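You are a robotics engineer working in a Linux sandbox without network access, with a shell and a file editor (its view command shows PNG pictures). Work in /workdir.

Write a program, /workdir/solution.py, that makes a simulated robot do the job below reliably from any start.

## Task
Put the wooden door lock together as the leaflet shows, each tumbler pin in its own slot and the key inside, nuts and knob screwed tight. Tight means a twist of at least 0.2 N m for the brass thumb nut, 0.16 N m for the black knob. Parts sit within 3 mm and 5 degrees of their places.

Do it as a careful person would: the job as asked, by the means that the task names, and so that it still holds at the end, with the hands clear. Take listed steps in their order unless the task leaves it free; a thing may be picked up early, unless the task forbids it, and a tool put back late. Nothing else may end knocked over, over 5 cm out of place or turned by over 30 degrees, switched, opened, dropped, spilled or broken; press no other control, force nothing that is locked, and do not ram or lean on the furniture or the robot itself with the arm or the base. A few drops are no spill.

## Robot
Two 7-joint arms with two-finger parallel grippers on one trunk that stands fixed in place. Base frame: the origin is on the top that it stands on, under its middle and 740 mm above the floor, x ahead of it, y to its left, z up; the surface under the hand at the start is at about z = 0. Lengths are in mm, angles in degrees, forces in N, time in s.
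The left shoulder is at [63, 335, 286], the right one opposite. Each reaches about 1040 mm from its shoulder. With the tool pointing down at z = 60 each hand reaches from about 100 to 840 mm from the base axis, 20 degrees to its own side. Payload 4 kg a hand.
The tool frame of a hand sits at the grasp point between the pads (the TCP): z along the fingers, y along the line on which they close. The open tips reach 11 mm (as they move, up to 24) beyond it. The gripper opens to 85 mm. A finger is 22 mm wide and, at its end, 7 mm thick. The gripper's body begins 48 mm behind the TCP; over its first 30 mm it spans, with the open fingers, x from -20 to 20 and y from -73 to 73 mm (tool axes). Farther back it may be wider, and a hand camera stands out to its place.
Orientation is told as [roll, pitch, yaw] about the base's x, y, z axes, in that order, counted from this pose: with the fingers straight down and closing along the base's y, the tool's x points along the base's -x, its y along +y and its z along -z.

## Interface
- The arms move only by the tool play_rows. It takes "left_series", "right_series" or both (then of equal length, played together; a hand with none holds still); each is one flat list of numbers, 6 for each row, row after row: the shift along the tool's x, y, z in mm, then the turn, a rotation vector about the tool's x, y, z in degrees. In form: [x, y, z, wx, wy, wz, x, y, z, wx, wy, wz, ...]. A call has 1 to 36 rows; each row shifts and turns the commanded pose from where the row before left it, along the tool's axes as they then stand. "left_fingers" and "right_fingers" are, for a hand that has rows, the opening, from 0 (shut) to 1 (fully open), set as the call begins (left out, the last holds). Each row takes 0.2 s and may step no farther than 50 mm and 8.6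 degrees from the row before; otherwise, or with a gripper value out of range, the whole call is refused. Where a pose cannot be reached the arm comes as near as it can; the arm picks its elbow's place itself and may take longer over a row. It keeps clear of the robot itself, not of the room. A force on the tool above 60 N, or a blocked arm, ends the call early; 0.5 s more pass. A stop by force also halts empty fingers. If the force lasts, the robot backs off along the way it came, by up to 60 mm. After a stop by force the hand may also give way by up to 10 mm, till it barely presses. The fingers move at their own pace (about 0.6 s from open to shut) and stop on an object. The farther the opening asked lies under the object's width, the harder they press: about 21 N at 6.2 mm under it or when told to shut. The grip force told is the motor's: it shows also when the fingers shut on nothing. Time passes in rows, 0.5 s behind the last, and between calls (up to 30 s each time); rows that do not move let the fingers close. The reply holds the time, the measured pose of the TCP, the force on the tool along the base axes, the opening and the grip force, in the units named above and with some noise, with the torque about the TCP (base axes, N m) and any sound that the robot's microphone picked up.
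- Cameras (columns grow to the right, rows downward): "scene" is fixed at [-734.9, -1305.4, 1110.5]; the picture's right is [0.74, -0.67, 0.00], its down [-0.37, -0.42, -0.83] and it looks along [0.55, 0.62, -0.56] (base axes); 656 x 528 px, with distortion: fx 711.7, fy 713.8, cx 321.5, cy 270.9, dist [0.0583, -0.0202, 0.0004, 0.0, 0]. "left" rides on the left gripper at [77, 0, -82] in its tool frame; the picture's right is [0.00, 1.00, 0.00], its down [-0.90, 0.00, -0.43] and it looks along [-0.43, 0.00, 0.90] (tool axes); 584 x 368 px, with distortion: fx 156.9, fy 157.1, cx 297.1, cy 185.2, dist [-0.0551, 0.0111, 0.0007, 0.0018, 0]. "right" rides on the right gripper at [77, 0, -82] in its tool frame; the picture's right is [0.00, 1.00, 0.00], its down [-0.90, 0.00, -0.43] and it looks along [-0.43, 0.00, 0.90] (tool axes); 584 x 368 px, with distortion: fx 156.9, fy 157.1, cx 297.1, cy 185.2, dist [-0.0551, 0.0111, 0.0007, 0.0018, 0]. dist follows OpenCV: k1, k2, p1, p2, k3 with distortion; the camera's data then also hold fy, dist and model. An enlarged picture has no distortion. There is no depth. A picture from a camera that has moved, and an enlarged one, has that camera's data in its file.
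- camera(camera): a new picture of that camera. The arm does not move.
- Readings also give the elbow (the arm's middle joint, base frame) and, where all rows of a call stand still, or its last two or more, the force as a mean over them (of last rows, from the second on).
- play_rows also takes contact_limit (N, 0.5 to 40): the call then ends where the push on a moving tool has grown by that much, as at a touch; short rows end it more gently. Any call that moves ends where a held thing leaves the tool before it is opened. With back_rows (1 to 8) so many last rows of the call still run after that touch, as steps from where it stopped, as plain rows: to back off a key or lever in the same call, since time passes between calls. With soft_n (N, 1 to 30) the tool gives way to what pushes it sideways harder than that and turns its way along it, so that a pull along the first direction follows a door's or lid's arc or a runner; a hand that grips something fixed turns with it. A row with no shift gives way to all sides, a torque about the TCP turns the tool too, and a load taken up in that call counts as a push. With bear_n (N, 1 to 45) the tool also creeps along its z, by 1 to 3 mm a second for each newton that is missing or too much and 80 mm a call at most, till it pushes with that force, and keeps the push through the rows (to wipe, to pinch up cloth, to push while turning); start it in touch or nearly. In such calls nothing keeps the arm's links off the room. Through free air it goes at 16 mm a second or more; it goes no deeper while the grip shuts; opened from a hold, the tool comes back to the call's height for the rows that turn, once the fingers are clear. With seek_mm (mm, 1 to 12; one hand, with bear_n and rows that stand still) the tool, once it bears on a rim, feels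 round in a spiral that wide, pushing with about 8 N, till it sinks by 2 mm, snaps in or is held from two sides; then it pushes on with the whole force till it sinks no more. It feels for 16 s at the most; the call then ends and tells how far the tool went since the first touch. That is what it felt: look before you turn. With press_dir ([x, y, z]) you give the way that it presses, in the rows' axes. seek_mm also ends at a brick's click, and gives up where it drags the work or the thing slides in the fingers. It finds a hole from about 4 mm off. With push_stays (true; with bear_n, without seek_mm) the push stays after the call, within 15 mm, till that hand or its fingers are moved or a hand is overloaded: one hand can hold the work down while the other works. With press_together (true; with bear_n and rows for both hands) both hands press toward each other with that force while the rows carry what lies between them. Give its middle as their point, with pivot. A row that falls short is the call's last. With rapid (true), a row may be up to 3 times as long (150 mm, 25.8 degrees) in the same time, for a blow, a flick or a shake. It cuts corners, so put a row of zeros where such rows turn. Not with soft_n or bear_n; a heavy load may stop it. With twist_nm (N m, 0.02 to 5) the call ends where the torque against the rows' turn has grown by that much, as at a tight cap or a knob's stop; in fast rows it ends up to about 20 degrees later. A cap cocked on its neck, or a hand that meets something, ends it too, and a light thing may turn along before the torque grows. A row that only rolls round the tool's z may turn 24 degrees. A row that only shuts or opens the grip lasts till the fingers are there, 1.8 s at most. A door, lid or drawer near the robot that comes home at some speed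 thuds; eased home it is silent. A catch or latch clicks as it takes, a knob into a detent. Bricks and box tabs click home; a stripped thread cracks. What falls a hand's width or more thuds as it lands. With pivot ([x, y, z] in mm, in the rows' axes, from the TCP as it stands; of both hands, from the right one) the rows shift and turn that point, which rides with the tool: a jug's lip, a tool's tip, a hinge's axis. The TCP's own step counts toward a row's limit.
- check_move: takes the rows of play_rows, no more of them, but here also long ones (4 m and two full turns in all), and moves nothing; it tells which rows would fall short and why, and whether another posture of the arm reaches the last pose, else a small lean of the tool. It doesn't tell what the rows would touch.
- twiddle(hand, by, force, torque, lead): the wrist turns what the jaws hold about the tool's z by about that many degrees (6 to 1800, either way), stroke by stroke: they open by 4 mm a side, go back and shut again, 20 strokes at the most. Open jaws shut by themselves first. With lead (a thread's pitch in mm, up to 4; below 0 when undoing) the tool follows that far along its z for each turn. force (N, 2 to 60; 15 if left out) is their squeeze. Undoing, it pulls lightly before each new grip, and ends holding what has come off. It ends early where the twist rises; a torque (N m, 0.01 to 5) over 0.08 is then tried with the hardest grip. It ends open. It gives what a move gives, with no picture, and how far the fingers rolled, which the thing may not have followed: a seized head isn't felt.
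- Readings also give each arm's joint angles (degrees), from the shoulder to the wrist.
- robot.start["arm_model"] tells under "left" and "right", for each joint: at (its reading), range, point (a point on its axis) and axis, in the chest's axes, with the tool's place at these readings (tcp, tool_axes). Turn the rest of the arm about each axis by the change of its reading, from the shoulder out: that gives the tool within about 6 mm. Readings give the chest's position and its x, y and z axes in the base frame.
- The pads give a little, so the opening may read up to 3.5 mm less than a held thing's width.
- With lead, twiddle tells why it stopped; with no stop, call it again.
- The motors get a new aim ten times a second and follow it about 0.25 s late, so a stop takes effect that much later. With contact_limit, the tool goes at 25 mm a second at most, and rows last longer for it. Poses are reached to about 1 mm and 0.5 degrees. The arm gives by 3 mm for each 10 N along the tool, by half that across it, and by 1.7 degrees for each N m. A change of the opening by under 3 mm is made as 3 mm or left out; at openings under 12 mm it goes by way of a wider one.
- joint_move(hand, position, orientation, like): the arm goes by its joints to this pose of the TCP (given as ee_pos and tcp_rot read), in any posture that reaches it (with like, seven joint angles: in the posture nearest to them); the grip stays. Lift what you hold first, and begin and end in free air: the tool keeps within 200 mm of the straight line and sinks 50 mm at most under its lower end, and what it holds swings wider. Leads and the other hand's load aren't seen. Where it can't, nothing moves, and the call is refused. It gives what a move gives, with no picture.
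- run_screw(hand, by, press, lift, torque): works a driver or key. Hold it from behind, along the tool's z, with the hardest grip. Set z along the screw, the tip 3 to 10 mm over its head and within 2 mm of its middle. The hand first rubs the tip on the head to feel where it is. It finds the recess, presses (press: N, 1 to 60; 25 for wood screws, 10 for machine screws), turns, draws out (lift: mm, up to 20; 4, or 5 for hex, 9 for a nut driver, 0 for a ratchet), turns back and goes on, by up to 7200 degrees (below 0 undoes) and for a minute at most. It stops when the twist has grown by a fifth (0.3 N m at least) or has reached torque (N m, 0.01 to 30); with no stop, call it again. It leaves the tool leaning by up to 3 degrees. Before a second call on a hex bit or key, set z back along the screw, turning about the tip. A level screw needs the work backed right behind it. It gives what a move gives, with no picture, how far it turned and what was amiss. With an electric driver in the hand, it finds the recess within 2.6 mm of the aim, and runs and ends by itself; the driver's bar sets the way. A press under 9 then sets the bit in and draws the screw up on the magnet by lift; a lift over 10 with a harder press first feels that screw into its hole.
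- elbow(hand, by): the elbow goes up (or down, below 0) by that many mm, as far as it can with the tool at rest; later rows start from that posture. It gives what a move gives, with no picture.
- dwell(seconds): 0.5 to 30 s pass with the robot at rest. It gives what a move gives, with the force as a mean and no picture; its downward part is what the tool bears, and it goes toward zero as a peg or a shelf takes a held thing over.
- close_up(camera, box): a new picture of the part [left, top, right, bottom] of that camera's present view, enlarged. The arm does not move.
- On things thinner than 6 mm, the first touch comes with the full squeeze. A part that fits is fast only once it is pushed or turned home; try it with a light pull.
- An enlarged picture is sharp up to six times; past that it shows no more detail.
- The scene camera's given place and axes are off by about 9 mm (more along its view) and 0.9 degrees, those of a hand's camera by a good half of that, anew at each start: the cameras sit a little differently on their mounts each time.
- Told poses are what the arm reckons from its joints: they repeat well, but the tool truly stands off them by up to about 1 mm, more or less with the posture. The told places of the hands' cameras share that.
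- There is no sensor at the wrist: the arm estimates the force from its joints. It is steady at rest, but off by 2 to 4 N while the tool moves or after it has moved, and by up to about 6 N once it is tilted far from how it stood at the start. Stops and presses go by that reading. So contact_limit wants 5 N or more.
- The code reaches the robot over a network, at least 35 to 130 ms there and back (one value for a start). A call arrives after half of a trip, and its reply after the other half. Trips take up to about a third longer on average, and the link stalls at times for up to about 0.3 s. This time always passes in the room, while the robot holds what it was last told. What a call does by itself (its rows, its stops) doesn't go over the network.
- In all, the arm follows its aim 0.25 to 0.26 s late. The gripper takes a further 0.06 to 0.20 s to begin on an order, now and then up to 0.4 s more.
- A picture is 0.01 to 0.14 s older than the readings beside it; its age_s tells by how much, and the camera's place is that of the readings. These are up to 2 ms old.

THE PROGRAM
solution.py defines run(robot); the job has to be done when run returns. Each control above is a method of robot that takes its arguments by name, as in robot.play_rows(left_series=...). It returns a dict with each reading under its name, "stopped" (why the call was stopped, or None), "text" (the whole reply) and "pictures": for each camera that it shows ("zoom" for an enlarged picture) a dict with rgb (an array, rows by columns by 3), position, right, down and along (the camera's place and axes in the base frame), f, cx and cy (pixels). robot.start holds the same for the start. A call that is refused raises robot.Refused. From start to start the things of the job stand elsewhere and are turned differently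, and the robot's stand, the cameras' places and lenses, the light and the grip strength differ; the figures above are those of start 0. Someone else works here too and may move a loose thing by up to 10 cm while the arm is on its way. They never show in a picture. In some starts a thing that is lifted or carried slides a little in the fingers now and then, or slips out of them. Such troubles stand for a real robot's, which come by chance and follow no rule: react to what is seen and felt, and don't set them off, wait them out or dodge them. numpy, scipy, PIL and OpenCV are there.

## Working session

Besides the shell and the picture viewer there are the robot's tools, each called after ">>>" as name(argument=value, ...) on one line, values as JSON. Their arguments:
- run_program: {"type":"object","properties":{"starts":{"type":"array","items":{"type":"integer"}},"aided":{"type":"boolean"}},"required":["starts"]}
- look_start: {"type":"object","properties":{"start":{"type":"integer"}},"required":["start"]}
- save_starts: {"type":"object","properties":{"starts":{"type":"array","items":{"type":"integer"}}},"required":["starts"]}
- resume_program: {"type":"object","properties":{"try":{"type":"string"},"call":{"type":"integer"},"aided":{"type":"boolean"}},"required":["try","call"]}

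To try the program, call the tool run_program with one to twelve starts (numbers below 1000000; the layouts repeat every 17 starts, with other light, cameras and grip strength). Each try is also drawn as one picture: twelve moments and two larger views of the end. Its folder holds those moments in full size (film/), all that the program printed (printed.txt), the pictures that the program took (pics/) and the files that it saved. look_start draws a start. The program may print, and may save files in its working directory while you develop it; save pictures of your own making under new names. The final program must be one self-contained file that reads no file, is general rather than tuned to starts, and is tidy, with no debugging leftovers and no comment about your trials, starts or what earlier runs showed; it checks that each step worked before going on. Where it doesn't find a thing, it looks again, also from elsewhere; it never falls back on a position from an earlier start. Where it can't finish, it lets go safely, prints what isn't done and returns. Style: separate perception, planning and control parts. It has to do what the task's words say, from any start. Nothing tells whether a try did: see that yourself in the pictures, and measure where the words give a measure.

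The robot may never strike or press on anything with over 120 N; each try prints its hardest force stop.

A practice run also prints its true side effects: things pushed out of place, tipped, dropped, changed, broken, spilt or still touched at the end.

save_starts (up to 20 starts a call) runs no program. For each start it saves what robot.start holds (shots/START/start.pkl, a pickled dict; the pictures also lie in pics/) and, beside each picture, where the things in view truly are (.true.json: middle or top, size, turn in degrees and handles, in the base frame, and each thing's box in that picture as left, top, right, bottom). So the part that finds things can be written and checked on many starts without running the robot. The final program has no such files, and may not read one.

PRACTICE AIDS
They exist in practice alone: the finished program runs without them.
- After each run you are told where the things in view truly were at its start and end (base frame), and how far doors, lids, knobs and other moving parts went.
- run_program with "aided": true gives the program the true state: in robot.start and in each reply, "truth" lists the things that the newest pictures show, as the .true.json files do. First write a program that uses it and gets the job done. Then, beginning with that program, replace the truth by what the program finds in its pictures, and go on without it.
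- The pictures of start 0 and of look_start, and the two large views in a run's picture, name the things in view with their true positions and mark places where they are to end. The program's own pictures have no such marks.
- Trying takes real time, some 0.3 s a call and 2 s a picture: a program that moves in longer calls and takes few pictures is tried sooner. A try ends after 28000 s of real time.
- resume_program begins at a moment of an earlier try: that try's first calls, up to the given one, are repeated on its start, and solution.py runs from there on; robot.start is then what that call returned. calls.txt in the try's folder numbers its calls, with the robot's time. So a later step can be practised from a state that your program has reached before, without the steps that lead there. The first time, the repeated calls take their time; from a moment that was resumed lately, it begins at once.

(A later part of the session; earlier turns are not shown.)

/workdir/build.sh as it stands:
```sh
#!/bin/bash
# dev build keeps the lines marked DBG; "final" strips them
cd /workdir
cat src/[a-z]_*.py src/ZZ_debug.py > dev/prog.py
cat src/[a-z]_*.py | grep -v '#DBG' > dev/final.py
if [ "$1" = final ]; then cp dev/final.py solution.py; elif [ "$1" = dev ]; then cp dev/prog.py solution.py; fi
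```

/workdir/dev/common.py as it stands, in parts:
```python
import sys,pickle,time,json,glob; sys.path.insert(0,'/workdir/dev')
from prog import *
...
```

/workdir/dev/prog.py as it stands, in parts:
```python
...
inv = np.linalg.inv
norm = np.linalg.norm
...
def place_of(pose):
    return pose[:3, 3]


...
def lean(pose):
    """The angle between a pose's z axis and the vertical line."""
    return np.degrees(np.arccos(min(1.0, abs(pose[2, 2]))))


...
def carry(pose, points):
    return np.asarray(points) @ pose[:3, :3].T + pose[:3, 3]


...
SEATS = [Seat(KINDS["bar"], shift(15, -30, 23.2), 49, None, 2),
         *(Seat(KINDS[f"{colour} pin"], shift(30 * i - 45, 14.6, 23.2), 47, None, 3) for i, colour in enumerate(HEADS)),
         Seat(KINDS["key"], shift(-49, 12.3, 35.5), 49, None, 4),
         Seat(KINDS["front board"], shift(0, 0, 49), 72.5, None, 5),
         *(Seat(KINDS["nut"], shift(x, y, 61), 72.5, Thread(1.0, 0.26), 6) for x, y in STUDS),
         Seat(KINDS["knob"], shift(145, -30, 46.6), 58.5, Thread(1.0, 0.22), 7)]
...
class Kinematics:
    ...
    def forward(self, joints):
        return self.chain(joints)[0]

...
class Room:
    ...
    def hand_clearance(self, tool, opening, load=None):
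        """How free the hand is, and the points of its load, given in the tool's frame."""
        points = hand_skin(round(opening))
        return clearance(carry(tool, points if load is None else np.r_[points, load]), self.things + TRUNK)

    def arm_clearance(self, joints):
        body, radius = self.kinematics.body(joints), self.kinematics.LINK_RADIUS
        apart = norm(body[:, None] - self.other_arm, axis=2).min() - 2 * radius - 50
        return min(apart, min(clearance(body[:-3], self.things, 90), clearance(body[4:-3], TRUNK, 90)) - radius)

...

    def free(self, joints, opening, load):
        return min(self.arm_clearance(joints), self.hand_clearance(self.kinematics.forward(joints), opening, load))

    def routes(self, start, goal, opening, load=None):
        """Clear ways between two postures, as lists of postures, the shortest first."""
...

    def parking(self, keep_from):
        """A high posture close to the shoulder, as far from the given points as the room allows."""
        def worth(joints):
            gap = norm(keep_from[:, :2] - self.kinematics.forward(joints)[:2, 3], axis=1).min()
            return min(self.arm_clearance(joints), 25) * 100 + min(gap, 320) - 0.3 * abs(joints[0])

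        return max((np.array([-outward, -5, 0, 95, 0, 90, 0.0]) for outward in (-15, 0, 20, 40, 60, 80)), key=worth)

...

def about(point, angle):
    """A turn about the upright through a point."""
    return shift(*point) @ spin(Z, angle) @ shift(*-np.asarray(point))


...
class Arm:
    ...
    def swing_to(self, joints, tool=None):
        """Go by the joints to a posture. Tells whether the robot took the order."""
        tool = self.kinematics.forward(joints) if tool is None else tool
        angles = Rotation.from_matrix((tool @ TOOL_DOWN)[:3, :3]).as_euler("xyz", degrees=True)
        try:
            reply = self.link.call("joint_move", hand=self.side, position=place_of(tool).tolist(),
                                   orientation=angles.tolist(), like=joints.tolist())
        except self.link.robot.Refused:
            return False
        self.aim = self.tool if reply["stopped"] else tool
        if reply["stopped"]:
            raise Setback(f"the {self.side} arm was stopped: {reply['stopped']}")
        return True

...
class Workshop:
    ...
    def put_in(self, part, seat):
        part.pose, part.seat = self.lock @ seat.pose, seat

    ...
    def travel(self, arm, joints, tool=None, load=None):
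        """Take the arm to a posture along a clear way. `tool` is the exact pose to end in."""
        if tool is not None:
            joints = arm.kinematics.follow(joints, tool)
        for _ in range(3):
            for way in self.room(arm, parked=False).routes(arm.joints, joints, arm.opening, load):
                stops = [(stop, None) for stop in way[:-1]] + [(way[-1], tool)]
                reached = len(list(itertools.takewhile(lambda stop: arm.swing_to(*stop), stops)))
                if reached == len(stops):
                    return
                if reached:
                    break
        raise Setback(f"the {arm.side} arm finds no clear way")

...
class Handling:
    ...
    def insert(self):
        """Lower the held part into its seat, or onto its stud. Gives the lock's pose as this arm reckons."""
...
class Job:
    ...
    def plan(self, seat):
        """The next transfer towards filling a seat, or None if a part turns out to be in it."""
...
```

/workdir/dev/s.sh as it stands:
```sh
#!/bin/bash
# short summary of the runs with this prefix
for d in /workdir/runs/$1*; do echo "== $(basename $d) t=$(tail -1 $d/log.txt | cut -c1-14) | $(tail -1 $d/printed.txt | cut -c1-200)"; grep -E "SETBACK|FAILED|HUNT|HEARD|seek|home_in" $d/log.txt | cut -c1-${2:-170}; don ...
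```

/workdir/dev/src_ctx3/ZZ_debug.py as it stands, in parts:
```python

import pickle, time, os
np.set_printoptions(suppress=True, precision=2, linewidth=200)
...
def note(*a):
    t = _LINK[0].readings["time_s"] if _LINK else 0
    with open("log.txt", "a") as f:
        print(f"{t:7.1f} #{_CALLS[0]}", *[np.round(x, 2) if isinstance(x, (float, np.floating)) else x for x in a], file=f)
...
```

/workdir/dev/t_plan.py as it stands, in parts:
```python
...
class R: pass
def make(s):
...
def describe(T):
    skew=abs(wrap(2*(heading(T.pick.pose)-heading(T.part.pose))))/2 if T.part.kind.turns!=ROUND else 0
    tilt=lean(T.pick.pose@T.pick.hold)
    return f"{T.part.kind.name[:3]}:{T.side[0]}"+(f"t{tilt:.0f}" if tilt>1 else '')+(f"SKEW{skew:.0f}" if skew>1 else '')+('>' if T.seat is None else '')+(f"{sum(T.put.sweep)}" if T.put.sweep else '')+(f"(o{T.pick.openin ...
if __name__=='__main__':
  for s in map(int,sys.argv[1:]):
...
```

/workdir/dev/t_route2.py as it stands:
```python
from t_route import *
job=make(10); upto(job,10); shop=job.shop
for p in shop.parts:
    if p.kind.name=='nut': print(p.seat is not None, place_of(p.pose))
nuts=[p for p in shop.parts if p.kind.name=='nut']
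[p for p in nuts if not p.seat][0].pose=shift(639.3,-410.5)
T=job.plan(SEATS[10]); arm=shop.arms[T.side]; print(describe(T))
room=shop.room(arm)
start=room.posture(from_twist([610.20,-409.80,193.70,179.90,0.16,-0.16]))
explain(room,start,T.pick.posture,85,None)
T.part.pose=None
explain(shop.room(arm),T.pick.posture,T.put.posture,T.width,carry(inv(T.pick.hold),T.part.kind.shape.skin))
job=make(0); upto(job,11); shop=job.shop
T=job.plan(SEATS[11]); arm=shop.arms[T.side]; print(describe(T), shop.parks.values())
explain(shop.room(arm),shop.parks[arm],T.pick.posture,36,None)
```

```bash
cd /workdir; cat > dev/ed.py <<'EOF'
a,b,c,d,e=[f'/workdir/src/{n}.py' for n in ('a_models','b_perception','c_planning','d_control','e_job')]
def sub(path, old, new):
    s=open(path).read()
    assert s.count(old)==1, (path, old, s.count(old))
    open(path,'w').write(s.replace(old,new))
def span(path, first, after, new):
    s=open(path).read()
    assert s.count(first)==1, (first, s.count(first))
    i=s.index(first); j=s.index(after,i) if after else len(s)
    open(path,'w').write(s[:i]+new+s[j:])
EOF
python - <<'EOF'
import sys; sys.path.insert(0,'/workdir/dev')
from ed import *
span(c,'    def free(self, joints, opening, load):','    def parking(self','')
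sub(c,'''def about(point, angle):''','''class Router:
    """Finds ways between two postures that keep an arm, its hand and the hand's load clear of a room."""

    MARGIN = 15.0
    SCATTER = np.array([30, 25, 20, 25, 20, 25, 60])

    def __init__(self, room, start, goal, opening, load=None):
        self.room, self.start, self.goal, self.opening, self.load = room, start, goal, opening, load
        self.ends = [(end, min(self.gap(end), self.MARGIN) - 1) for end in (start, goal)]
        self.random = np.random.default_rng()

    def gap(self, joints):
        tool = self.room.kinematics.forward(joints)
        return min(self.room.arm_clearance(joints), self.room.hand_clearance(tool, self.opening, self.load))

    def is_clear(self, joints):
        """Near an end of the way that is in a narrow place, less than the usual margin will do."""
        narrow = min(gap + 0.25 * np.abs(joints - end).max() for end, gap in self.ends)
        return self.gap(joints) > min(self.MARGIN, narrow)

    def advance(self, a, b):
        """The farthest posture to which the arm gets on the straight way from a to b."""
        path = np.linspace(a, b, int(np.abs((b - a) * (1, 1, 1, 1, 0.6, 0.6, 0.3)).max() / 2) + 2)[1:]
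        return [a, *itertools.takewhile(self.is_clear, path)][-1]

    def joins(self, a, b):
        return self.is_clear((a + b) / 2) and np.allclose(self.advance(a, b), b)

    def ways(self):
        """Lists of postures that lead to the goal: plain ways first, then searched ones."""
        lift, start, goal = self.room.kinematics.raised, self.start, self.goal
        plain = [[goal]] + [[lift((start + goal) / 2, height), goal] for height in (50, 110)]
        for height in (60, 130, 220):
            up, down = lift(start, height), lift(goal, height)
            plain += [[up, goal], [down, goal], [up, down, goal]]
        yield from (way for way in plain if all(map(self.joins, [start] + way, way)))
        for _ in range(4):
            if way := self.search():
                yield self.shortened(way)[1:]

    def search(self):
        """Grow a tree of clear ways from each end till the two meet. None if they don't."""
        def grow(tree, target):
            branch = min(tree, key=lambda branch: norm((branch[-1] - target) / self.SCATTER))
            reached = self.advance(branch[-1], target)
            if reached is not branch[-1]:
                tree.append(branch + [reached])
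                return tree[-1]
            return None

        trees, limits = ([[self.start]], [[self.goal]]), self.room.kinematics.LIMITS - 2
        for turn in range(300):
            mine, other = trees[turn % 2], trees[1 - turn % 2]
            near = mine[self.random.integers(len(mine))][-1]
            target = near + self.random.normal(size=7) * self.SCATTER * self.random.uniform(0.1, 1)
            branch = grow(mine, np.clip(target, -limits, limits))
            meeting = branch and grow(other, branch[-1])
            if meeting and np.allclose(meeting[-1], branch[-1]):
                return (branch + meeting[-2::-1])[::1 - 2 * (turn % 2)]
        return None

    def shortened(self, way):
        """The way without the postures that can be skipped."""
        if len(way) < 3:
            return way
        onward = next((i for i in range(len(way) - 1, 1, -1) if self.joins(way[0], way[i])), 1)
        return way[:1] + self.shortened(way[onward:])


def about(point, angle):''')
sub(e,'self.room(arm, parked=False).routes(arm.joints, joints, arm.opening, load)','Router(self.room(arm, parked=False), arm.joints, joints, arm.opening, load).ways()')
sub(d,'''        except self.link.robot.Refused:
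            return False''','''        except self.link.robot.Refused:
            note("  REFUSED", self.joints, joints, sys.exc_info()[1])  #DBG
            return False''')
sub(e,'''                stops = [(stop, None) for stop in way[:-1]] + [(way[-1], tool)]
''','''                stops = [(stop, None) for stop in way[:-1]] + [(way[-1], tool)]
                if len(way) > 2: note("  way", len(way))  #DBG
''')
EOF
sed -i 's/^import pickle, time, os/import pickle, time, os, sys/' src/ZZ_debug.py; sed -i 's/HEARD|seek|home_in/HEARD|seek|REFUSED/' dev/s.sh; ./build.sh; cd dev
cat > t_route.py <<'EOF'
from t_plan import *
def explain(room,start,goal,opening,load):
    for rep in range(3):
        t0=time.time(); R=Router(room,start,goal,opening,load); w=next(R.ways(),None)
        print(f'{time.time()-t0:.1f}s', [round(g,1) for _,g in R.ends], w and [(place_of(room.kinematics.forward(j)).round().tolist(),round(lean(room.kinematics.forward(j)))) for j in [start]+w], w and round(sum(np.abs(b-a).max() for a,b in zip([start]+w,w))))
def upto(job,n):
    for seat in SEATS[:n]:
        p=next(p for p in job.shop.parts if p.kind is seat.kind and not p.seat); job.shop.put_in(p,seat)
if __name__=='__main__':
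  for s,n in ((1,2),(4,1)):
    job=make(s); upto(job,n); T=job.plan(SEATS[n]); arm=job.shop.arms[T.side]; print(s,describe(T))
    T.part.pose=None
    explain(job.shop.room(arm),T.pick.posture,T.put.posture,T.width,carry(inv(T.pick.hold),T.part.kind.shape.skin))
EOF
python t_route.py; python t_route2.py | grep -v "^True\|^False"
```

```text
1 cre:lt12(r4)
0.1s [np.float64(1.9), 14.0] [([86.0, -60.0, 107.0], 12), ([309.0, -76.0, 163.0], 8), ([575.0, 44.0, 134.0], 12)] 101
0.1s [np.float64(1.9), 14.0] [([86.0, -60.0, 107.0], 12), ([309.0, -76.0, 163.0], 8), ([575.0, 44.0, 134.0], 12)] 101
0.1s [np.float64(1.9), 14.0] [([86.0, -60.0, 107.0], 12), ([309.0, -76.0, 163.0], 8), ([575.0, 44.0, 134.0], 12)] 101
4 red:lt55(o9)
0.2s [14.0, 14.0] [([-19.0, -85.0, 104.0], 55), ([107.0, -80.0, 222.0], 56), ([445.0, 19.0, 128.0], 55)] 304
0.2s [14.0, 14.0] [([-19.0, -85.0, 104.0], 55), ([536.0, -37.0, 221.0], 41), ([445.0, 19.0, 128.0], 55)] 340
0.1s [14.0, 14.0] [([-19.0, -85.0, 104.0], 55), ([0.0, -102.0, 60.0], 54), ([402.0, -158.0, 273.0], 20), ([445.0, 19.0, 128.0], 55)] 315
nut:r240
0.0s [14.0, np.float64(10.7)] [([610.0, -409.0, 194.0], 0), ([625.0, -407.0, 149.0], 0), ([639.0, -409.0, 91.0], 0)] 96
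0.0s [14.0, np.float64(10.7)] [([610.0, -409.0, 194.0], 0), ([625.0, -407.0, 149.0], 0), ([639.0, -409.0, 91.0], 0)] 96
0.0s [14.0, np.float64(10.7)] [([610.0, -409.0, 194.0], 0), ([625.0, -407.0, 149.0], 0), ([639.0, -409.0, 91.0], 0)] 96
0.1s [np.float64(10.7), 14.0] [([639.0, -409.0, 91.0], 0), ([601.0, -404.0, 215.0], 0), ([285.0, -51.0, 118.0], 0)] 89
0.0s [np.float64(10.7), 14.0] [([639.0, -409.0, 91.0], 0), ([601.0, -404.0, 215.0], 0), ([285.0, -51.0, 118.0], 0)] 89
0.0s [np.float64(10.7), 14.0] [([639.0, -409.0, 91.0], 0), ([601.0, -404.0, 215.0], 0), ([285.0, -51.0, 118.0], 0)] 89
kno:r240 dict_values([array([ 0., -5.,  0., 95.,  0., 90.,  0.]), array([-80.,  -5.,   0.,  95.,   0.,  90.,   0.])])
0.8s [14.0, 14.0] [([110.0, -603.0, 395.0], 0), ([236.0, 79.0, 231.0], 7), ([206.0, 239.0, 102.0], 0)] 174
0.8s [14.0, 14.0] [([110.0, -603.0, 395.0], 0), ([179.0, 245.0, 133.0], 4), ([206.0, 239.0, 102.0], 0)] 161
0.8s [14.0, 14.0] [([110.0, -603.0, 395.0], 0), ([75.0, 153.0, 284.0], 21), ([206.0, 239.0, 102.0], 0)] 195
```

```bash
cd /workdir/runs; awk '$1>265 && $1<392' 017_start36/log.txt | cut -c1-170 | grep -v "play " | sed 's/ kept / K /' | head -70; echo; awk '$1>205 && $1<265' 017_start44/log.txt | cut -c1-170 | head -20
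```

```text
  268.9 #135 resting black pin [-0.72 0.88 0.06 | 0.01 -0.19 -0.12] 0.66
  268.9 #135 K 034_resting
  268.9 #136 K 035_wide
  268.9 #137 lead black pin [376.31 44.42 21.18 | 112.44 126.65 16.49] 0.34 -> [375.52 44.60 21.18 | 112.68 126.40 16.46] 0.2 0.17
  268.9 #137 K 036_lead
  268.9 #138 lead black pin [565.44 63.30 21.12 | 165.14 -1.78 -0.21] 0.32 -> [565.41 62.96 21.08 | 165.14 -1.76 -0.13] 0.54 0.4
  268.9 #138 K 037_lead
  268.9 #139 lead black pin [375.42 8.57 6.97 | -69.10 -69.40 -69.12] 0.29 -> [375.40 8.15 6.98 | -69.08 -69.41 -69.10] 0.12 0.11
  268.9 #139 K 038_lead
  268.9 #140 lead black pin [372.73 8.52 7.01 | -69.86 68.91 69.87] 0.28 -> [375.21 8.10 7.01 | -69.58 69.09 69.59] 0.11 0.11
  268.9 #140 K 039_lead
  268.9 #141 lead black pin [379.38 12.41 7.02 | -66.11 71.25 66.12] 0.25 -> [377.11 11.70 7.03 | -64.49 72.21 64.50] 0.12 0.12
  268.9 #141 K 040_lead
  276.1 #144 below black pin [0.83 5.02 -0.00 | 0.00 0.00 -4.17] 0.02
  276.1 #144 K 041_resting
  276.1 #144 SETBACK the black pin has been moved [464.60 159.10 39.90 | -178.98 19.13 0.00] 33.9
  281.8 #149 K 042_wide
  281.8 #150 lead black pin [345.29 39.48 12.40 | -21.49 -17.97 -92.44] 0.54 -> [343.70 39.67 12.42 | -21.72 -18.16 -92.47] 0.34 0.34
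  281.8 #150 K 043_lead
  281.8 #151 lead black pin [415.27 34.38 49.31 | -72.36 69.96 67.67] 0.53 -> [416.58 33.27 49.40 | -72.38 69.94 67.71] 0.18 0.18
  281.8 #151 K 044_lead
  281.8 #152 lead black pin [390.89 53.99 50.73 | -18.64 -20.70 -91.50] 0.48 -> [392.84 54.68 50.76 | -18.91 -20.88 -91.66] 0.22 0.2
  281.8 #152 K 045_lead
  281.8 #153 lead black pin [353.82 50.25 36.37 | -21.31 -18.42 -92.30] 0.46 -> [359.26 50.05 36.38 | -21.52 -18.56 -92.42] 0.3 0.3
  281.8 #153 K 046_lead
  281.8 #154 lead black pin [408.22 31.51 38.92 | 109.76 -127.87 -15.70] 0.44 -> [410.15 30.39 38.92 | 109.75 -127.89 -15.70] 0.19 0.19
  281.8 #154 K 047_lead
  300.0 #156 K 048_wide
  300.0 #157 lead black pin [465.84 99.83 6.97 | 72.64 -67.04 72.64] 0.62 -> [466.74 101.55 9.69 | 67.77 -63.02 72.02] 0.49 0.49
  300.0 #157 K 049_lead
  300.0 #158 lead black pin [556.79 59.80 7.00 | -0.52 90.01 0.52] 0.41 -> [557.17 59.81 7.11 | -0.47 90.02 0.43] 0.43 0.12
  300.0 #158 K 050_lead
  300.0 #159 lead black pin [421.78 88.89 20.16 | 66.74 -66.83 68.33] 0.39 -> [421.71 89.20 20.44 | 66.83 -66.77 68.41] 0.27 0.27
  300.0 #159 K 051_lead
  300.0 #160 lead black pin [378.02 43.12 31.11 | 113.98 110.42 -2.58] 0.38 -> [376.98 44.07 31.11 | 114.03 110.37 -2.59] 0.19 0.17
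  300.0 #160 K 052_lead
  300.0 #161 lead black pin [435.62 222.60 35.37 | 125.21 -6.78 -128.89] 0.36 -> [434.41 223.70 29.97 | 119.20 -14.44 -122.96] 0.12 0.12
  300.0 #161 K 053_lead
  320.0 #164 K 054_wide
  320.0 #165 lead black pin [352.53 52.10 29.76 | 59.81 56.80 -79.90] 0.47 -> [349.30 52.79 29.75 | 59.86 56.76 -79.97] 0.22 0.22
  320.0 #165 K 055_lead
  320.0 #166 lead black pin [324.84 57.30 41.35 | 59.16 57.94 -81.39] 0.46 -> [319.90 58.16 41.43 | 59.19 57.94 -81.48] 0.35 0.35
  320.0 #166 K 056_lead
  320.0 #167 lead black pin [411.07 179.37 36.20 | -0.79 100.33 -2.08] 0.43 -> [413.50 176.62 43.44 | -7.57 102.49 -8.21] 0.17 0.15
  320.0 #167 K 057_lead
  320.0 #168 lead black pin [326.40 26.58 39.00 | -19.20 14.42 89.17] 0.43 -> [328.75 27.23 39.00 | -19.19 14.33 89.44] 0.28 0.28
  320.0 #168 K 058_lead
  320.0 #169 lead black pin [359.34 50.68 21.50 | 61.27 -68.13 71.42] 0.43 -> [354.35 50.44 22.47 | 63.98 -44.01 51.90] 0.26 0.26
  320.0 #169 K 059_lead
  320.0 #169 HUNT black pin [466.74 101.55 9.69 | 67.77 -63.02 72.02] 0.49
  359.3 #186 K 060_stock
  391.2 #188 K 061_wide
  391.2 #189 lead black pin [468.28 82.47 21.16 | 121.56 -116.91 -15.28] 0.51 -> [468.65 82.62 21.11 | 121.47 -117.01 -15.31] 0.48 0.48
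  391.2 #189 K 062_lead
  391.2 #190 lead black pin [468.24 83.07 -0.06 | 0.02 -0.02 92.36] 0.5 -> [468.62 83.16 -0.02 | -0.12 0.15 92.01] 0.74 0.74
  391.2 #190 K 063_lead
  391.2 #191 lead black pin [467.94 82.60 21.10 | 120.77 117.78 15.39] 0.43 -> [468.90 82.77 21.12 | 121.27 117.22 15.32] 0.35 0.35
  391.2 #191 K 064_lead
  391.2 #192 lead black pin [551.49 58.12 6.94 | -0.47 90.02 0.48] 0.43 -> [554.08 57.56 6.97 | 2.45 89.98 -2.45] 0.22 0.2
  391.2 #192 K 065_lead
  391.2 #193 lead black pin [467.55 76.65 7.02 | -69.82 68.93 69.82] 0.43 -> [468.09 77.78 6.68 | -70.74 68.23 70.88] 0.47 0.47
  391.2 #193 K 066_lead
  391.2 #193 HUNT black pin [468.62 83.16 -0.02 | -0.12 0.15 92.01] 0.74
  391.2 #193 PLAN black pin left  tilt 0.0 0.0 9.14 34 18 None

  215.4 #101 resting red pin [-1.67 3.61 -1.33 | 0.02 -0.01 -0.31] 0.99
  215.4 #101 kept 027_resting
  218.8 #104 below red pin [1.28 0.20 0.00 | 0.00 -0.00 0.22] 0.06
  218.8 #104 kept 028_resting
  218.8 #104 SETBACK the red pin has been moved [150.20 185.60 39.70 | 140.38 112.67 -0.00] 34.3
  223.2 #107 HUNT red pin 0.0 0.0
  243.0 #122 kept 029_stock
  263.8 #124 kept 030_wide
  263.8 #125 lead red pin [242.57 239.19 -0.10 | -0.11 0.03 175.63] 0.98 -> [242.75 239.48 -0.57 | -0.25 0.11 175.80] 0.83 0.83
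  263.8 #125 kept 031_lead
  263.8 #125 HUNT red pin [242.75 239.48 -0.57 | -0.25 0.11 175.80] 0.83
```

```bash
cd /workdir; cat dev/v.py; cd dev; python v.py 017_start36 2 34 42 48 54 63 61
```

```text
from common import *
# usage: v.py run_folder cols numbers...
run=sys.argv[1]; ims=[]
for n in sys.argv[3:]:
    f=glob.glob(f'/workdir/runs/{run}/k/{int(n):03d}_*')[0]; d=pickle.load(open(f,'rb'))
    for p in map(unpack,d['pictures']):
        sh=KINDS[d['kind']].shape if 'kind' in d else LOCK
        im=overlay(p,[(sh,d['pose'],(0,255,0))]) if d.get('pose') is not None else p.rgb.copy()
        cv2.putText(im,f.split('/')[-1][:-4],(5,15),0,0.5,(255,255,0),1); ims.append(im)
save(ims,int(sys.argv[2]))
```

View /workdir/pics/a.png

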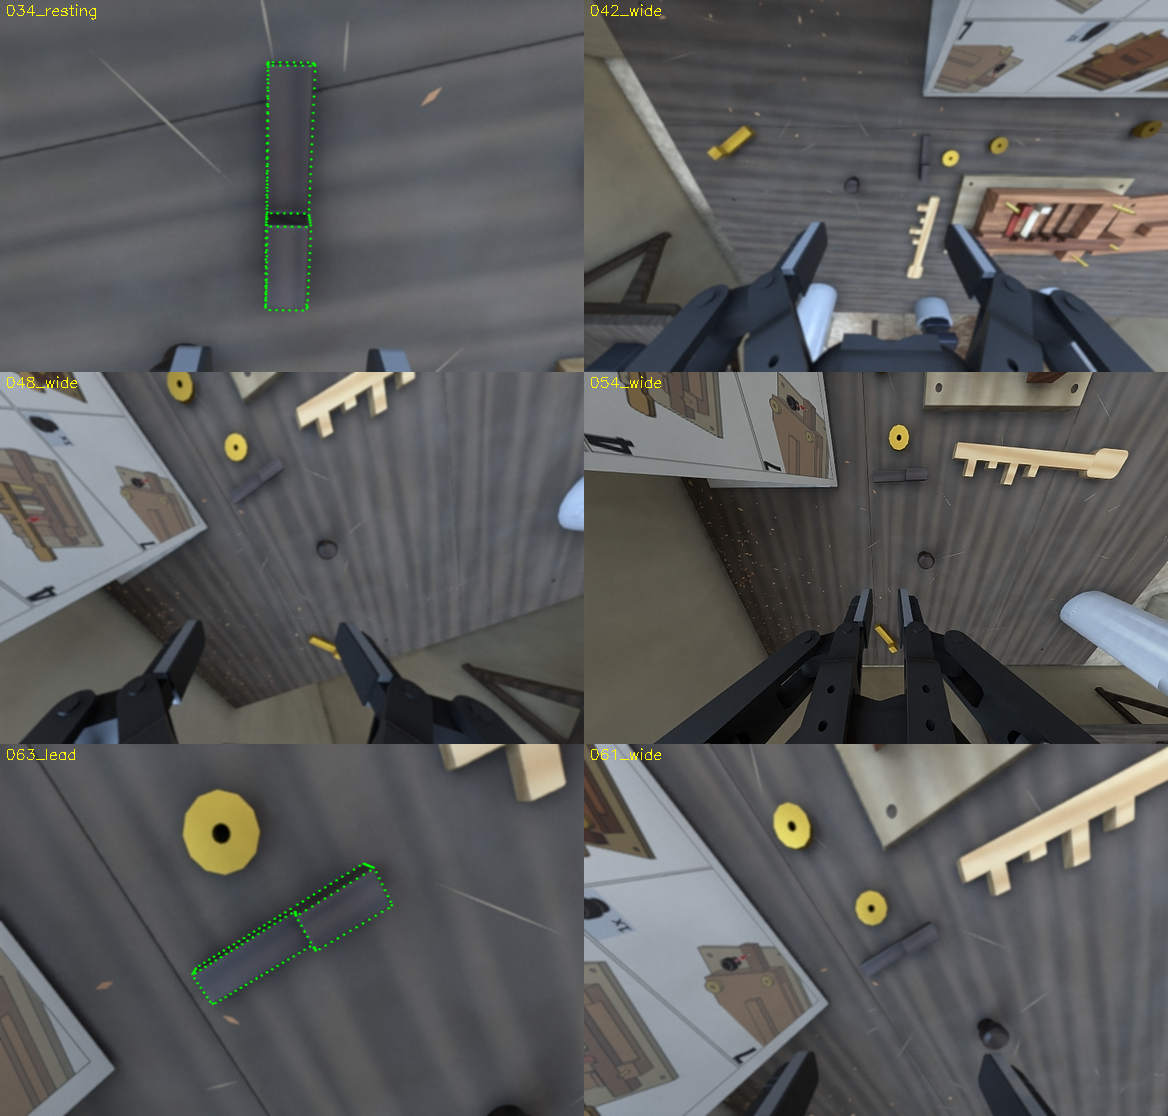

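```bash
cd /workdir/runs; for s in 34 36 46 44; do echo "== $s"; awk '/PLAN (nut|knob)/{printf "\n%s %s tilt %s: ", $4,$5,$7} /stroke/{printf "%s%s ", $4, ($7>0?"*":"")} /CHECK (nut|knob)/{printf "CHECK %s %s %s sup %s", $5,$6,$7,$NF} /seek/{printf "SEEK "} /seated/{if(n)printf "z%s ", $6} /PLAN nut/{n=1}' 017_start$s/log.txt | grep stroke -v | grep "z"; done; grep -h "torque" 017_start34/log.txt | sed -n 1,12p | cut -c1-20,130-260
```

```text
== 34
nut right tilt 0.0: z5.68 120 240 240 240 240 240 240 240 240 240 47* 4* 3* CHECK [-0.19 0.56 0.16 sup 0.98
nut right tilt 12.0: z7.26 84 168 168 168 168 169 168 168 168 168 168 168 168 168 10* 10* 11* CHECK [0.57 0.89 1.27 sup 0.97
nut right tilt 0.0: z5.82 120 241 240 240 240 240 240 240 240 240 28* 4* 32* CHECK [0.33 0.48 0.17 sup 1.0
nut left tilt 12.0: SEEK z6.20 120 240 240 240 116* 34* 240 240 240 240 174* 166* 17* 41* CHECK [0.41 -0.23 0.87 sup 0.97
knob right tilt 0.0: z6.83 120 240 240 240 240 240 240 240 240 126* 43* 21* CHECK [0.11 0.38 -0.25 sup 0.95
== 36
nut left tilt 0.0: z5.68 120 240 240 240 41* 240 240 241 240 240 184* 9* 15* CHECK [0.25 -0.04 0.13 sup 0.98
nut left tilt 0.0: z5.96 120 240 240 240 240 240 240 240 240 221* 3* 5* CHECK [0.67 0.16 0.71 sup 0.98
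nut right tilt 0.0: z6.35 120 58* 240 240 240 240 240 240 240 240 206* 35* 3* CHECK [-0.34 0.89 0.84 sup 0.96
nut right tilt 0.0: z5.86 77* 240 141* 240 240 240 240 240 240 240 135* 8* 7* CHECK [-0.43 0.45 1.03 sup 1.0
knob left tilt 0.0: z7.13 120 240 240 241 240 240 240 240 240 110* 6* 9* CHECK [0.81 -0.22 0.48 sup 0.77
== 46
nut right tilt 0.0: z5.35 120 240 240 189* 240 240 240 241 241 241 38* 21* 4* CHECK [-0.41 0.29 -0.12 sup 0.95
nut left tilt 0.0: z5.98 120 240 240 240 240 240 223* 190* 240 26* 240 240 17* 58* 16* 15* CHECK [0.87 0.46 0.63 sup 1.0
nut right tilt 0.0: z5.41 120 240 240 240 240 240 240 39* 240 240 65* 20* 115* 48* 5* CHECK [-0.11 0.59 0.20 sup 0.96
nut left tilt 12.0: z6.46 120 240 28* 240 118* 64* 240 240 225* 240 35* 240 202* 30* 25* CHECK [1.08 0.08 0.93 sup 1.0
knob left tilt 0.0: z7.96 120 240 240 240 240 80* 240 240 240 66* 30* 110* 85* 3* 3* CHECK [0.71 0.32 0.43 sup 0.86
== 44
nut left tilt 0.0: z6.43 120 240 240 240 240 240 240 240 241 140* 8* 9* CHECK [0.68 0.28 0.37 sup 0.96
nut right tilt 0.0: z6.97 120 240 240 240 156* 240 240 240 240 240 81* 3* 2* CHECK [-1.11 1.22 1.05 sup 0.93
nut right tilt 0.0: z6.18 120 240 240 240 240 240 240 240 240 178* 6* 6* CHECK [-0.36 0.98 -0.09 sup 0.98
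  473.7 #300   play red one [1.0, -2.7, -2.5] [0.19, -0.34, -0.03] 24.0
  479.7 #306   play red one [-0.5, 1.1, -1.0] [0.25, -0.26, 0.07] 24.3
  485.3 #312   play red one [1.2, 0.9, -0.3] [0.36, 0.11, -0.16] 24.0
  699.7 #417   play red one [0.4, -4.6, -0.9] [0.25, -0.01, 0.01] 24.0
  704.9 #422   play red one [-1.1, -2.6, -0.8] [0.1, -0.25, 0.12] 24.0
  710.9 #428   play red one [-0.3, -3.1, -0.5] [-0.02, 0.02, 0.17] 24.3
  733.5 #442   play d one [0.9, -3.3, -1.2] [-0.02, 0.07, 0.09] 24.3
  740.8 #447   play d one [-2.6, -0.3, -0.6] [-0.12, -0.02, 0.21] 24.3
  746.8 #453   play d one [-1.3, -0.5, -0.4] [-0.17, 0.17, 0.02] 24.8
  885.9 #529   play red one [1.3, -0.8, -1.0] [0.13, -0.06, -0.32] 24.0
  890.7 #534   play red one [0.7, 0.2, 0.5] [0.22, -0.28, -0.11] 25.9
  896.2 #539   play red one [-0.5, -0.8, -0.2] [0.14, -0.32, -0.21] 24.0
```

```bash
cd /workdir; grep -E "gripped" runs/017_start34/log.txt | head -2;  grep -E "gripped" runs/017_start36/log.txt | head -1; grep -E "gripped" runs/017_start46/log.txt | head -1; grep -E "gripped" runs/017_start44/log.txt | head -1; cat > dev/x_torque.py <<'EOF'
import numpy as np
SIDE='right'
def run(robot):
    def go(a,f=None,still=3):
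        kw={SIDE+'_series':[0,0,0,0,0,a]+[0]*6*still}
        if f is not None: kw[SIDE+'_fingers']=f
        r=robot.play_rows(**kw)
        for l in r['text'].split('\n'):
            if 'heard' in l: out.append('<<'+l+'>>')
        return r
    def series(name,step,n):
        y0=go(0)[SIDE+'_tcp_rot'][2]; 
        out.append('\n'+name+':')
        for i in range(n):
            r=go(step); out.append('%.0f:%.2f'%((r[SIDE+'_tcp_rot'][2]-y0+180)%360-180,r[SIDE+'_ft_torque'][2]))
    out=[]
    go(0,36/85); series('free ccw',-2,6); series('free cw',2,6)
    go(0,0); series('undo',-2,20); series('tighten',2,45); go(0,36/85); go(0,0); series('undo',-2,30)
    open('log.txt','w').write(' '.join(out))
EOF
cp dev/x_torque.py solution.py
```

```text
  117.0 #44 gripped 30.1 26.7
  144.9 #69 gripped 14.1 26.7
  123.8 #44 gripped 30.0 29.5
  122.8 #45 gripped 30.0 21.0
  165.0 #62 gripped 30.1 26.5
```

>>> resume_program(try="runs/017_start34", call=312)

```text
start 34: the program ran to its end; ended at 647 s after 116 calls; force stops 0; side effects: lock nut is still touched; picture: runs/018_start34/film.png
truly, at the start (base frame, mm): notched sliding bar middle [447.0, 275.0, 18.0], turned 3.0 degrees; red tumbler pin middle [469.0, 53.0, 12.0], turned -162.0 degrees; cream tumbler pin middle [180.0, 76.0, 12.0], turned 168.0 degrees; black tumbler pin middle [366.0, 193.0, 12.0], turned 105.0 degrees; yellow tumbler pin middle [500.0, -41.0, 12.0], turned -51.0 degrees; toothed wooden key middle [295.0, -24.0, 6.0], turned 4.0 degrees; lock front board middle [216.0, -513.0, 15.0], turned -59.0 degrees; brass thumb nut middle [489.0, -383.0, 7.0], turned -28.0 degrees; brass thumb nut middle [498.0, -466.0, 7.0], turned -67.0 degrees; brass thumb nut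 middle [498.0, -239.0, 7.0], turned -20.0 degrees; brass thumb nut middle [185.0, -256.0, 7.0], turned 135.0 degrees; black knob middle [207.0, 239.0, 16.0], turned 56.0 degrees; lock leaflet middle [678.0, -223.0, 133.0], turned -89.0 degrees; cover bead middle [345.0, -731.0, 6.0], turned 0.0 degrees
truly, at the end (base frame, mm): notched sliding bar middle [315.0, -255.0, 42.0], turned -90.0 degrees; red tumbler pin middle [360.0, -195.0, 36.0], turned -90.0 degrees; black tumbler pin middle [360.0, -255.0, 36.0], turned -90.0 degrees; yellow tumbler pin middle [361.0, -285.0, 36.0], turned -90.0 degrees; toothed wooden key middle [357.0, -192.0, 42.0], turned -90.0 degrees; lock front board middle [345.0, -240.0, 64.0], turned 90.0 degrees; brass thumb nut middle [489.0, -383.0, 7.0], turned -28.0 degrees; brass thumb nut middle [498.0, -466.0, 7.0], turned -67.0 degrees; brass thumb nut middle [404.0, -152.0, 69.0], turned 43.0 degrees; brass thumb nut middle [185.0, -256.0, 7.0], turned 135.0 degrees; black knob middle [207.0, 239.0, 16.0], turned 56.0 degrees; lock leaflet middle [678.0, -223.0, 133.0], turned -89.0 degrees
```

```bash
cd /workdir; cat runs/018_start34/log.txt
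```

```text
free ccw: 2:-0.05 4:-0.07 6:-0.09 8:-0.07 10:-0.03 12:-0.05 
free cw: -2:-0.02 -4:0.05 -6:0.00 -8:0.02 -10:-0.07 -12:0.00 
undo: 2:-0.02 4:-0.27 5:-0.33 8:-0.29 10:-0.10 12:-0.30 13:-0.19 16:-0.18 18:-0.18 20:-0.03 22:0.07 24:0.01 26:0.01 28:0.08 30:-0.01 32:-0.02 34:-0.07 36:-0.10 38:-0.16 40:-0.15 
tighten: -2:-0.10 -4:-0.09 -6:-0.07 -8:-0.11 -10:-0.09 -12:-0.04 -14:0.01 -16:-0.10 -18:-0.05 -20:-0.02 -22:0.03 -24:-0.07 -25:0.05 -28:0.09 -30:-0.06 -31:0.06 -33:0.10 -35:0.15 -37:0.16 -39:0.02 -41:-0.01 -43:-0.04 -45:-0.01 -48:0.14 -49:0.19 -51:0.18 -53:0.27 -55:0.17 -58:0.17 -59:0.07 -62:0.17 -63:0.14 -66:0.12 -68:-0.04 -70:-0.06 -72:-0.01 -74:-0.07 -76:-0.11 -78:-0.07 -80:-0.19 -82:-0.18 -84:-0.06 -85:-0.10 -87:0.05 -89:0.30 
undo: 2:0.28 3:-0.12 5:-0.19 7:-0.54 9:-0.40 11:-0.22 13:-0.37 15:-0.26 17:-0.21 19:-0.25 21:-0.30 23:-0.16 25:-0.11 28:-0.11 29:-0.14 32:-0.08 33:-0.07 36:-0.15 38:-0.14 40:-0.12 41:-0.10 43:-0.11 46:-0.05 47:-0.13 49:-0.07 52:-0.10 53:-0.15 55:-0.09 57:-0.11 60:-0.08
```

```bash
cd /workdir; cat > dev/x_torque.py <<'EOF'
import numpy as np
SIDE='right'; AT=(404,-152)
def run(robot):
    def say(*a): print(*a,file=open('log.txt','a'))
    def go(rows,f=None,**kw):
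        kw[SIDE+'_series']=sum(([0,0,0,0,0,a] for a in rows),[])
        if f is not None: kw[SIDE+'_fingers']=f
        r=robot.play_rows(**kw)
        for l in r['text'].split('\n'):
            if 'heard' in l: say(l)
        return r
    def yaw(name,r=None):
        t=[t for t in robot.camera(camera=SIDE)['truth'] if 'nut' in t['name'] and np.hypot(t['centre'][0]-AT[0],t['centre'][1]-AT[1])<5]
        say(name,[(x['yaw'],x['centre'][2]) for x in t], r and (r['stopped'] or '')[30:90], r and r[SIDE+'_tcp_rot'][2], r and r[SIDE+'_grip_width'])
    def opn(): go([0],36/85)
    def shut(): go([0],0)
    opn(); yaw('as left')
    for k in range(2):
        shut(); r=go([20]*3); opn(); yaw('blind fast',r); go([-20]*3)
    for k in range(2):
        shut(); r=go([-20]*3); opn(); yaw('undone',r); go([20]*3)
        for tq in (None,0.1,0.15,0.2,0.25,0.3,0.4):
            r=robot.twiddle(hand=SIDE,by=90,**({'torque':tq} if tq else {})); yaw(f'twiddle {tq}',r); say('   ',[l[:330] for l in r['text'].split('\n') if not l.startswith(('left','right','time','chest'))])
EOF
cp dev/x_torque.py solution.py
```

```text
(no output)
```

>>> resume_program(try="runs/017_start34", call=312, aided=true)

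```text
start 34: the program ran to its end; ended at 730 s after 50 calls; force stops 0; side effects: none; picture: runs/019_start34/film.png
truly, at the start (base frame, mm): notched sliding bar middle [447.0, 275.0, 18.0], turned 3.0 degrees; red tumbler pin middle [469.0, 53.0, 12.0], turned -162.0 degrees; cream tumbler pin middle [180.0, 76.0, 12.0], turned 168.0 degrees; black tumbler pin middle [366.0, 193.0, 12.0], turned 105.0 degrees; yellow tumbler pin middle [500.0, -41.0, 12.0], turned -51.0 degrees; toothed wooden key middle [295.0, -24.0, 6.0], turned 4.0 degrees; lock front board middle [216.0, -513.0, 15.0], turned -59.0 degrees; brass thumb nut middle [489.0, -383.0, 7.0], turned -28.0 degrees; brass thumb nut middle [498.0, -466.0, 7.0], turned -67.0 degrees; brass thumb nut middle [498.0, -239.0, 7.0], turned -20.0 degrees; brass thumb nut middle [185.0, -256.0, 7.0], turned 135.0 degrees; black knob middle [207.0, 239.0, 16.0], turned 56.0 degrees; lock leaflet middle [678.0, -223.0, 133.0], turned -89.0 degrees; cover bead middle [345.0, -731.0, 6.0], turned 0.0 degrees
truly, at the end (base frame, mm): notched sliding bar middle [315.0, -255.0, 42.0], turned -90.0 degrees; toothed wooden key middle [357.0, -192.0, 42.0], turned -90.0 degrees; lock front board middle [345.0, -240.0, 64.0], turned 90.0 degrees; brass thumb nut middle [489.0, -383.0, 7.0], turned -28.0 degrees; brass thumb nut middle [498.0, -466.0, 7.0], turned -67.0 degrees; brass thumb nut middle [404.0, -152.0, 69.0], turned -19.0 degrees; brass thumb nut middle [185.0, -256.0, 7.0], turned 135.0 degrees; black knob middle [207.0, 239.0, 16.0], turned 56.0 degrees; lock leaflet middle [678.0, -223.0, 133.0], turned -89.0 degrees
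```

```bash
cd /workdir; cat runs/019_start34/log.txt | cut -c1-330 | head -24
```

```text
as left [(-9.0, 69.0)] None None None
blind fast [(-18.0, 69.0)]  -92.8 24.8
blind fast [(-18.0, 69.0)]  -92.7 24.8
undone [(-18.0, 69.0)]  26.8 25.9
twiddle None [(-18.0, 69.0)] kes slip, at about 0.55 N m -48.5 38.1
    ['fingers rolled: 18.0', 'strokes: 3', 'stopped: it turns too hard, or the strokes slip, at about 0.55 N m']
twiddle 0.1 [(-18.0, 69.0)]  the torque asked for -48.1 37.6
    ['fingers rolled: 0.0', 'strokes: 2', 'stopped: the twist at the wrist rose to the torque asked for']
twiddle 0.15 [(-18.0, 69.0)]  the torque asked for -46.9 37.6
    ['fingers rolled: 0.0', 'strokes: 2', 'stopped: the twist at the wrist rose to the torque asked for']
twiddle 0.2 [(-18.0, 69.0)]  the torque asked for -46.4 37.6
    ['fingers rolled: 1.0', 'strokes: 2', 'stopped: the twist at the wrist rose to the torque asked for']
twiddle 0.25 [(-30.0, 69.0)]  -136.5 37.6
    ['fingers rolled: 90.0', 'strokes: 2']
twiddle 0.3 [(-30.0, 69.0)]  128.4 37.1
    ['fingers rolled: 90.0', 'strokes: 3']
twiddle 0.4 [(-30.0, 69.0)]  36.5 36.0
    ['fingers rolled: 90.0', 'strokes: 3']
undone [(-16.0, 69.0)]  96.5 24.0
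twiddle None [(-17.0, 69.0)]  77.7 38.7
    ['fingers rolled: 89.0', 'strokes: 5']
twiddle 0.1 [(-17.0, 69.0)]  the torque asked for 50.6 39.2
    ['fingers rolled: 22.0', 'strokes: 2', 'stopped: the twist at the wrist rose to the torque asked for']
twiddle 0.15 [(-17.0, 69.0)]  the torque asked for 48.6 36.0
```

```bash
cd /workdir; cat runs/019_start34/log.txt | cut -c1-130 | tail -n +25 | grep -v "^  "; python - <<'EOF'
s=open('/workdir/dev/x_torque.py').read()
s=s[:s.index("    opn(); yaw('as left')")]+'''    opn(); yaw('as left')
    for rep in range(2):
        shut(); r=go([-3]*20); opn(); yaw('undone',r); go([20]*3); shut()
        if rep==0:
          for tq in (0.12,0.16,0.2,0.24,0.28,0.32):
            r=go([2]*36,twist_nm=tq); yaw(f'slow {tq} T={r[SIDE+"_ft_torque"][2]}',r); opn(); go([-15]); shut()
            if not r['stopped']: opn(); go([-19]*3); shut()
        else:
          for tq in (0.3,0.35,0.4,0.45,0.5,0.6,0.7,0.8):
            y=go([0])[SIDE+'_tcp_rot'][2]
            r=go([20]*4,twist_nm=tq); yaw(f'fast {tq} turned {(y-r[SIDE+"_tcp_rot"][2])%360:.0f}',r); opn(); go([-((y-r[SIDE+"_tcp_rot"][2])%360)/4]*4); shut()
    opn()
'''
open('/workdir/solution.py','w').write(s)
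EOF
```

```text
twiddle 0.2 [(-17.0, 69.0)]  the torque asked for 49.8 36.0
twiddle 0.25 [(-17.0, 69.0)]  the torque asked for 47.9 36.0
twiddle 0.3 [(-17.0, 69.0)]  the torque asked for 47.6 36.0
twiddle 0.4 [(-19.0, 69.0)]  19.8 36.5
```

>>> resume_program(try="runs/017_start34", call=312, aided=true)

```text
start 34: the program ran to its end; ended at 592 s after 93 calls; force stops 0; side effects: none; picture: runs/020_start34/film.png
truly, at the start (base frame, mm): notched sliding bar middle [447.0, 275.0, 18.0], turned 3.0 degrees; red tumbler pin middle [469.0, 53.0, 12.0], turned -162.0 degrees; cream tumbler pin middle [180.0, 76.0, 12.0], turned 168.0 degrees; black tumbler pin middle [366.0, 193.0, 12.0], turned 105.0 degrees; yellow tumbler pin middle [500.0, -41.0, 12.0], turned -51.0 degrees; toothed wooden key middle [295.0, -24.0, 6.0], turned 4.0 degrees; lock front board middle [216.0, -513.0, 15.0], turned -59.0 degrees; brass thumb nut middle [489.0, -383.0, 7.0], turned -28.0 degrees; brass thumb nut middle [498.0, -466.0, 7.0], turned -67.0 degrees; brass thumb nut middle [498.0, -239.0, 7.0], turned -20.0 degrees; brass thumb nut middle [185.0, -256.0, 7.0], turned 135.0 degrees; black knob middle [207.0, 239.0, 16.0], turned 56.0 degrees; lock leaflet middle [678.0, -223.0, 133.0], turned -89.0 degrees; cover bead middle [345.0, -731.0, 6.0], turned 0.0 degrees
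truly, at the end (base frame, mm): notched sliding bar middle [315.0, -255.0, 42.0], turned -90.0 degrees; toothed wooden key middle [357.0, -192.0, 42.0], turned -90.0 degrees; lock front board middle [345.0, -240.0, 64.0], turned 90.0 degrees; brass thumb nut middle [489.0, -383.0, 7.0], turned -28.0 degrees; brass thumb nut middle [498.0, -466.0, 7.0], turned -67.0 degrees; brass thumb nut middle [404.0, -152.0, 69.0], turned -11.0 degrees; brass thumb nut middle [185.0, -256.0, 7.0], turned 135.0 degrees; black knob middle [207.0, 239.0, 16.0], turned 56.0 degrees; lock leaflet middle [678.0, -223.0, 133.0], turned -89.0 degrees
```

```bash
cd /workdir; cat runs/020_start34/log.txt | cut -c1-130
```

```text
as left [(-9.0, 69.0)] None None None
undone [(47.0, 69.0)]  26.8 24.0
slow 0.12 T=-0.03 [(20.0, 69.0)] : the torque grew by the amount asked; the commanded pose is -60.4 25.6
slow 0.16 T=-0.27 [(2.0, 69.0)] : the torque grew by the amount asked; the commanded pose is -65.0 24.0
slow 0.2 T=0.01 [(3.0, 69.0)]  the torque grew by the amount asked; the commanded pose is  -64.7 24.0
slow 0.24 T=-0.03 [(-1.0, 69.0)] : the torque grew by the amount asked; the commanded pose is -69.0 24.0
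slow 0.28 T=-0.07 [(-1.0, 69.0)]  the torque grew by the amount asked; the commanded pose is  -69.3 24.0
slow 0.32 T=-0.1 [(-2.0, 69.0)] : the torque grew by the amount asked; the commanded pose is -70.1 24.0
undone [(27.0, 69.0)]  5.3 24.0
fast 0.3 turned 63 [(-6.0, 69.0)]  the torque grew by the amount asked; the commanded pose is  -118.1 24.0
fast 0.35 turned 26 [(-9.0, 69.0)]  the torque grew by the amount asked; the commanded pose is  -79.4 24.3
fast 0.4 turned 80 [(-9.0, 69.0)]  -133.9 25.6
fast 0.45 turned 80 [(-10.0, 69.0)]  -134.3 25.6
fast 0.5 turned 73 [(-10.0, 69.0)]  the torque grew by the amount asked; the commanded pose is  -127.1 24.3
fast 0.6 turned 80 [(-10.0, 69.0)]  -134.0 25.3
fast 0.7 turned 79 [(-11.0, 69.0)]  -134.2 25.3
fast 0.8 turned 80 [(-11.0, 69.0)]  -135.0 25.6
```

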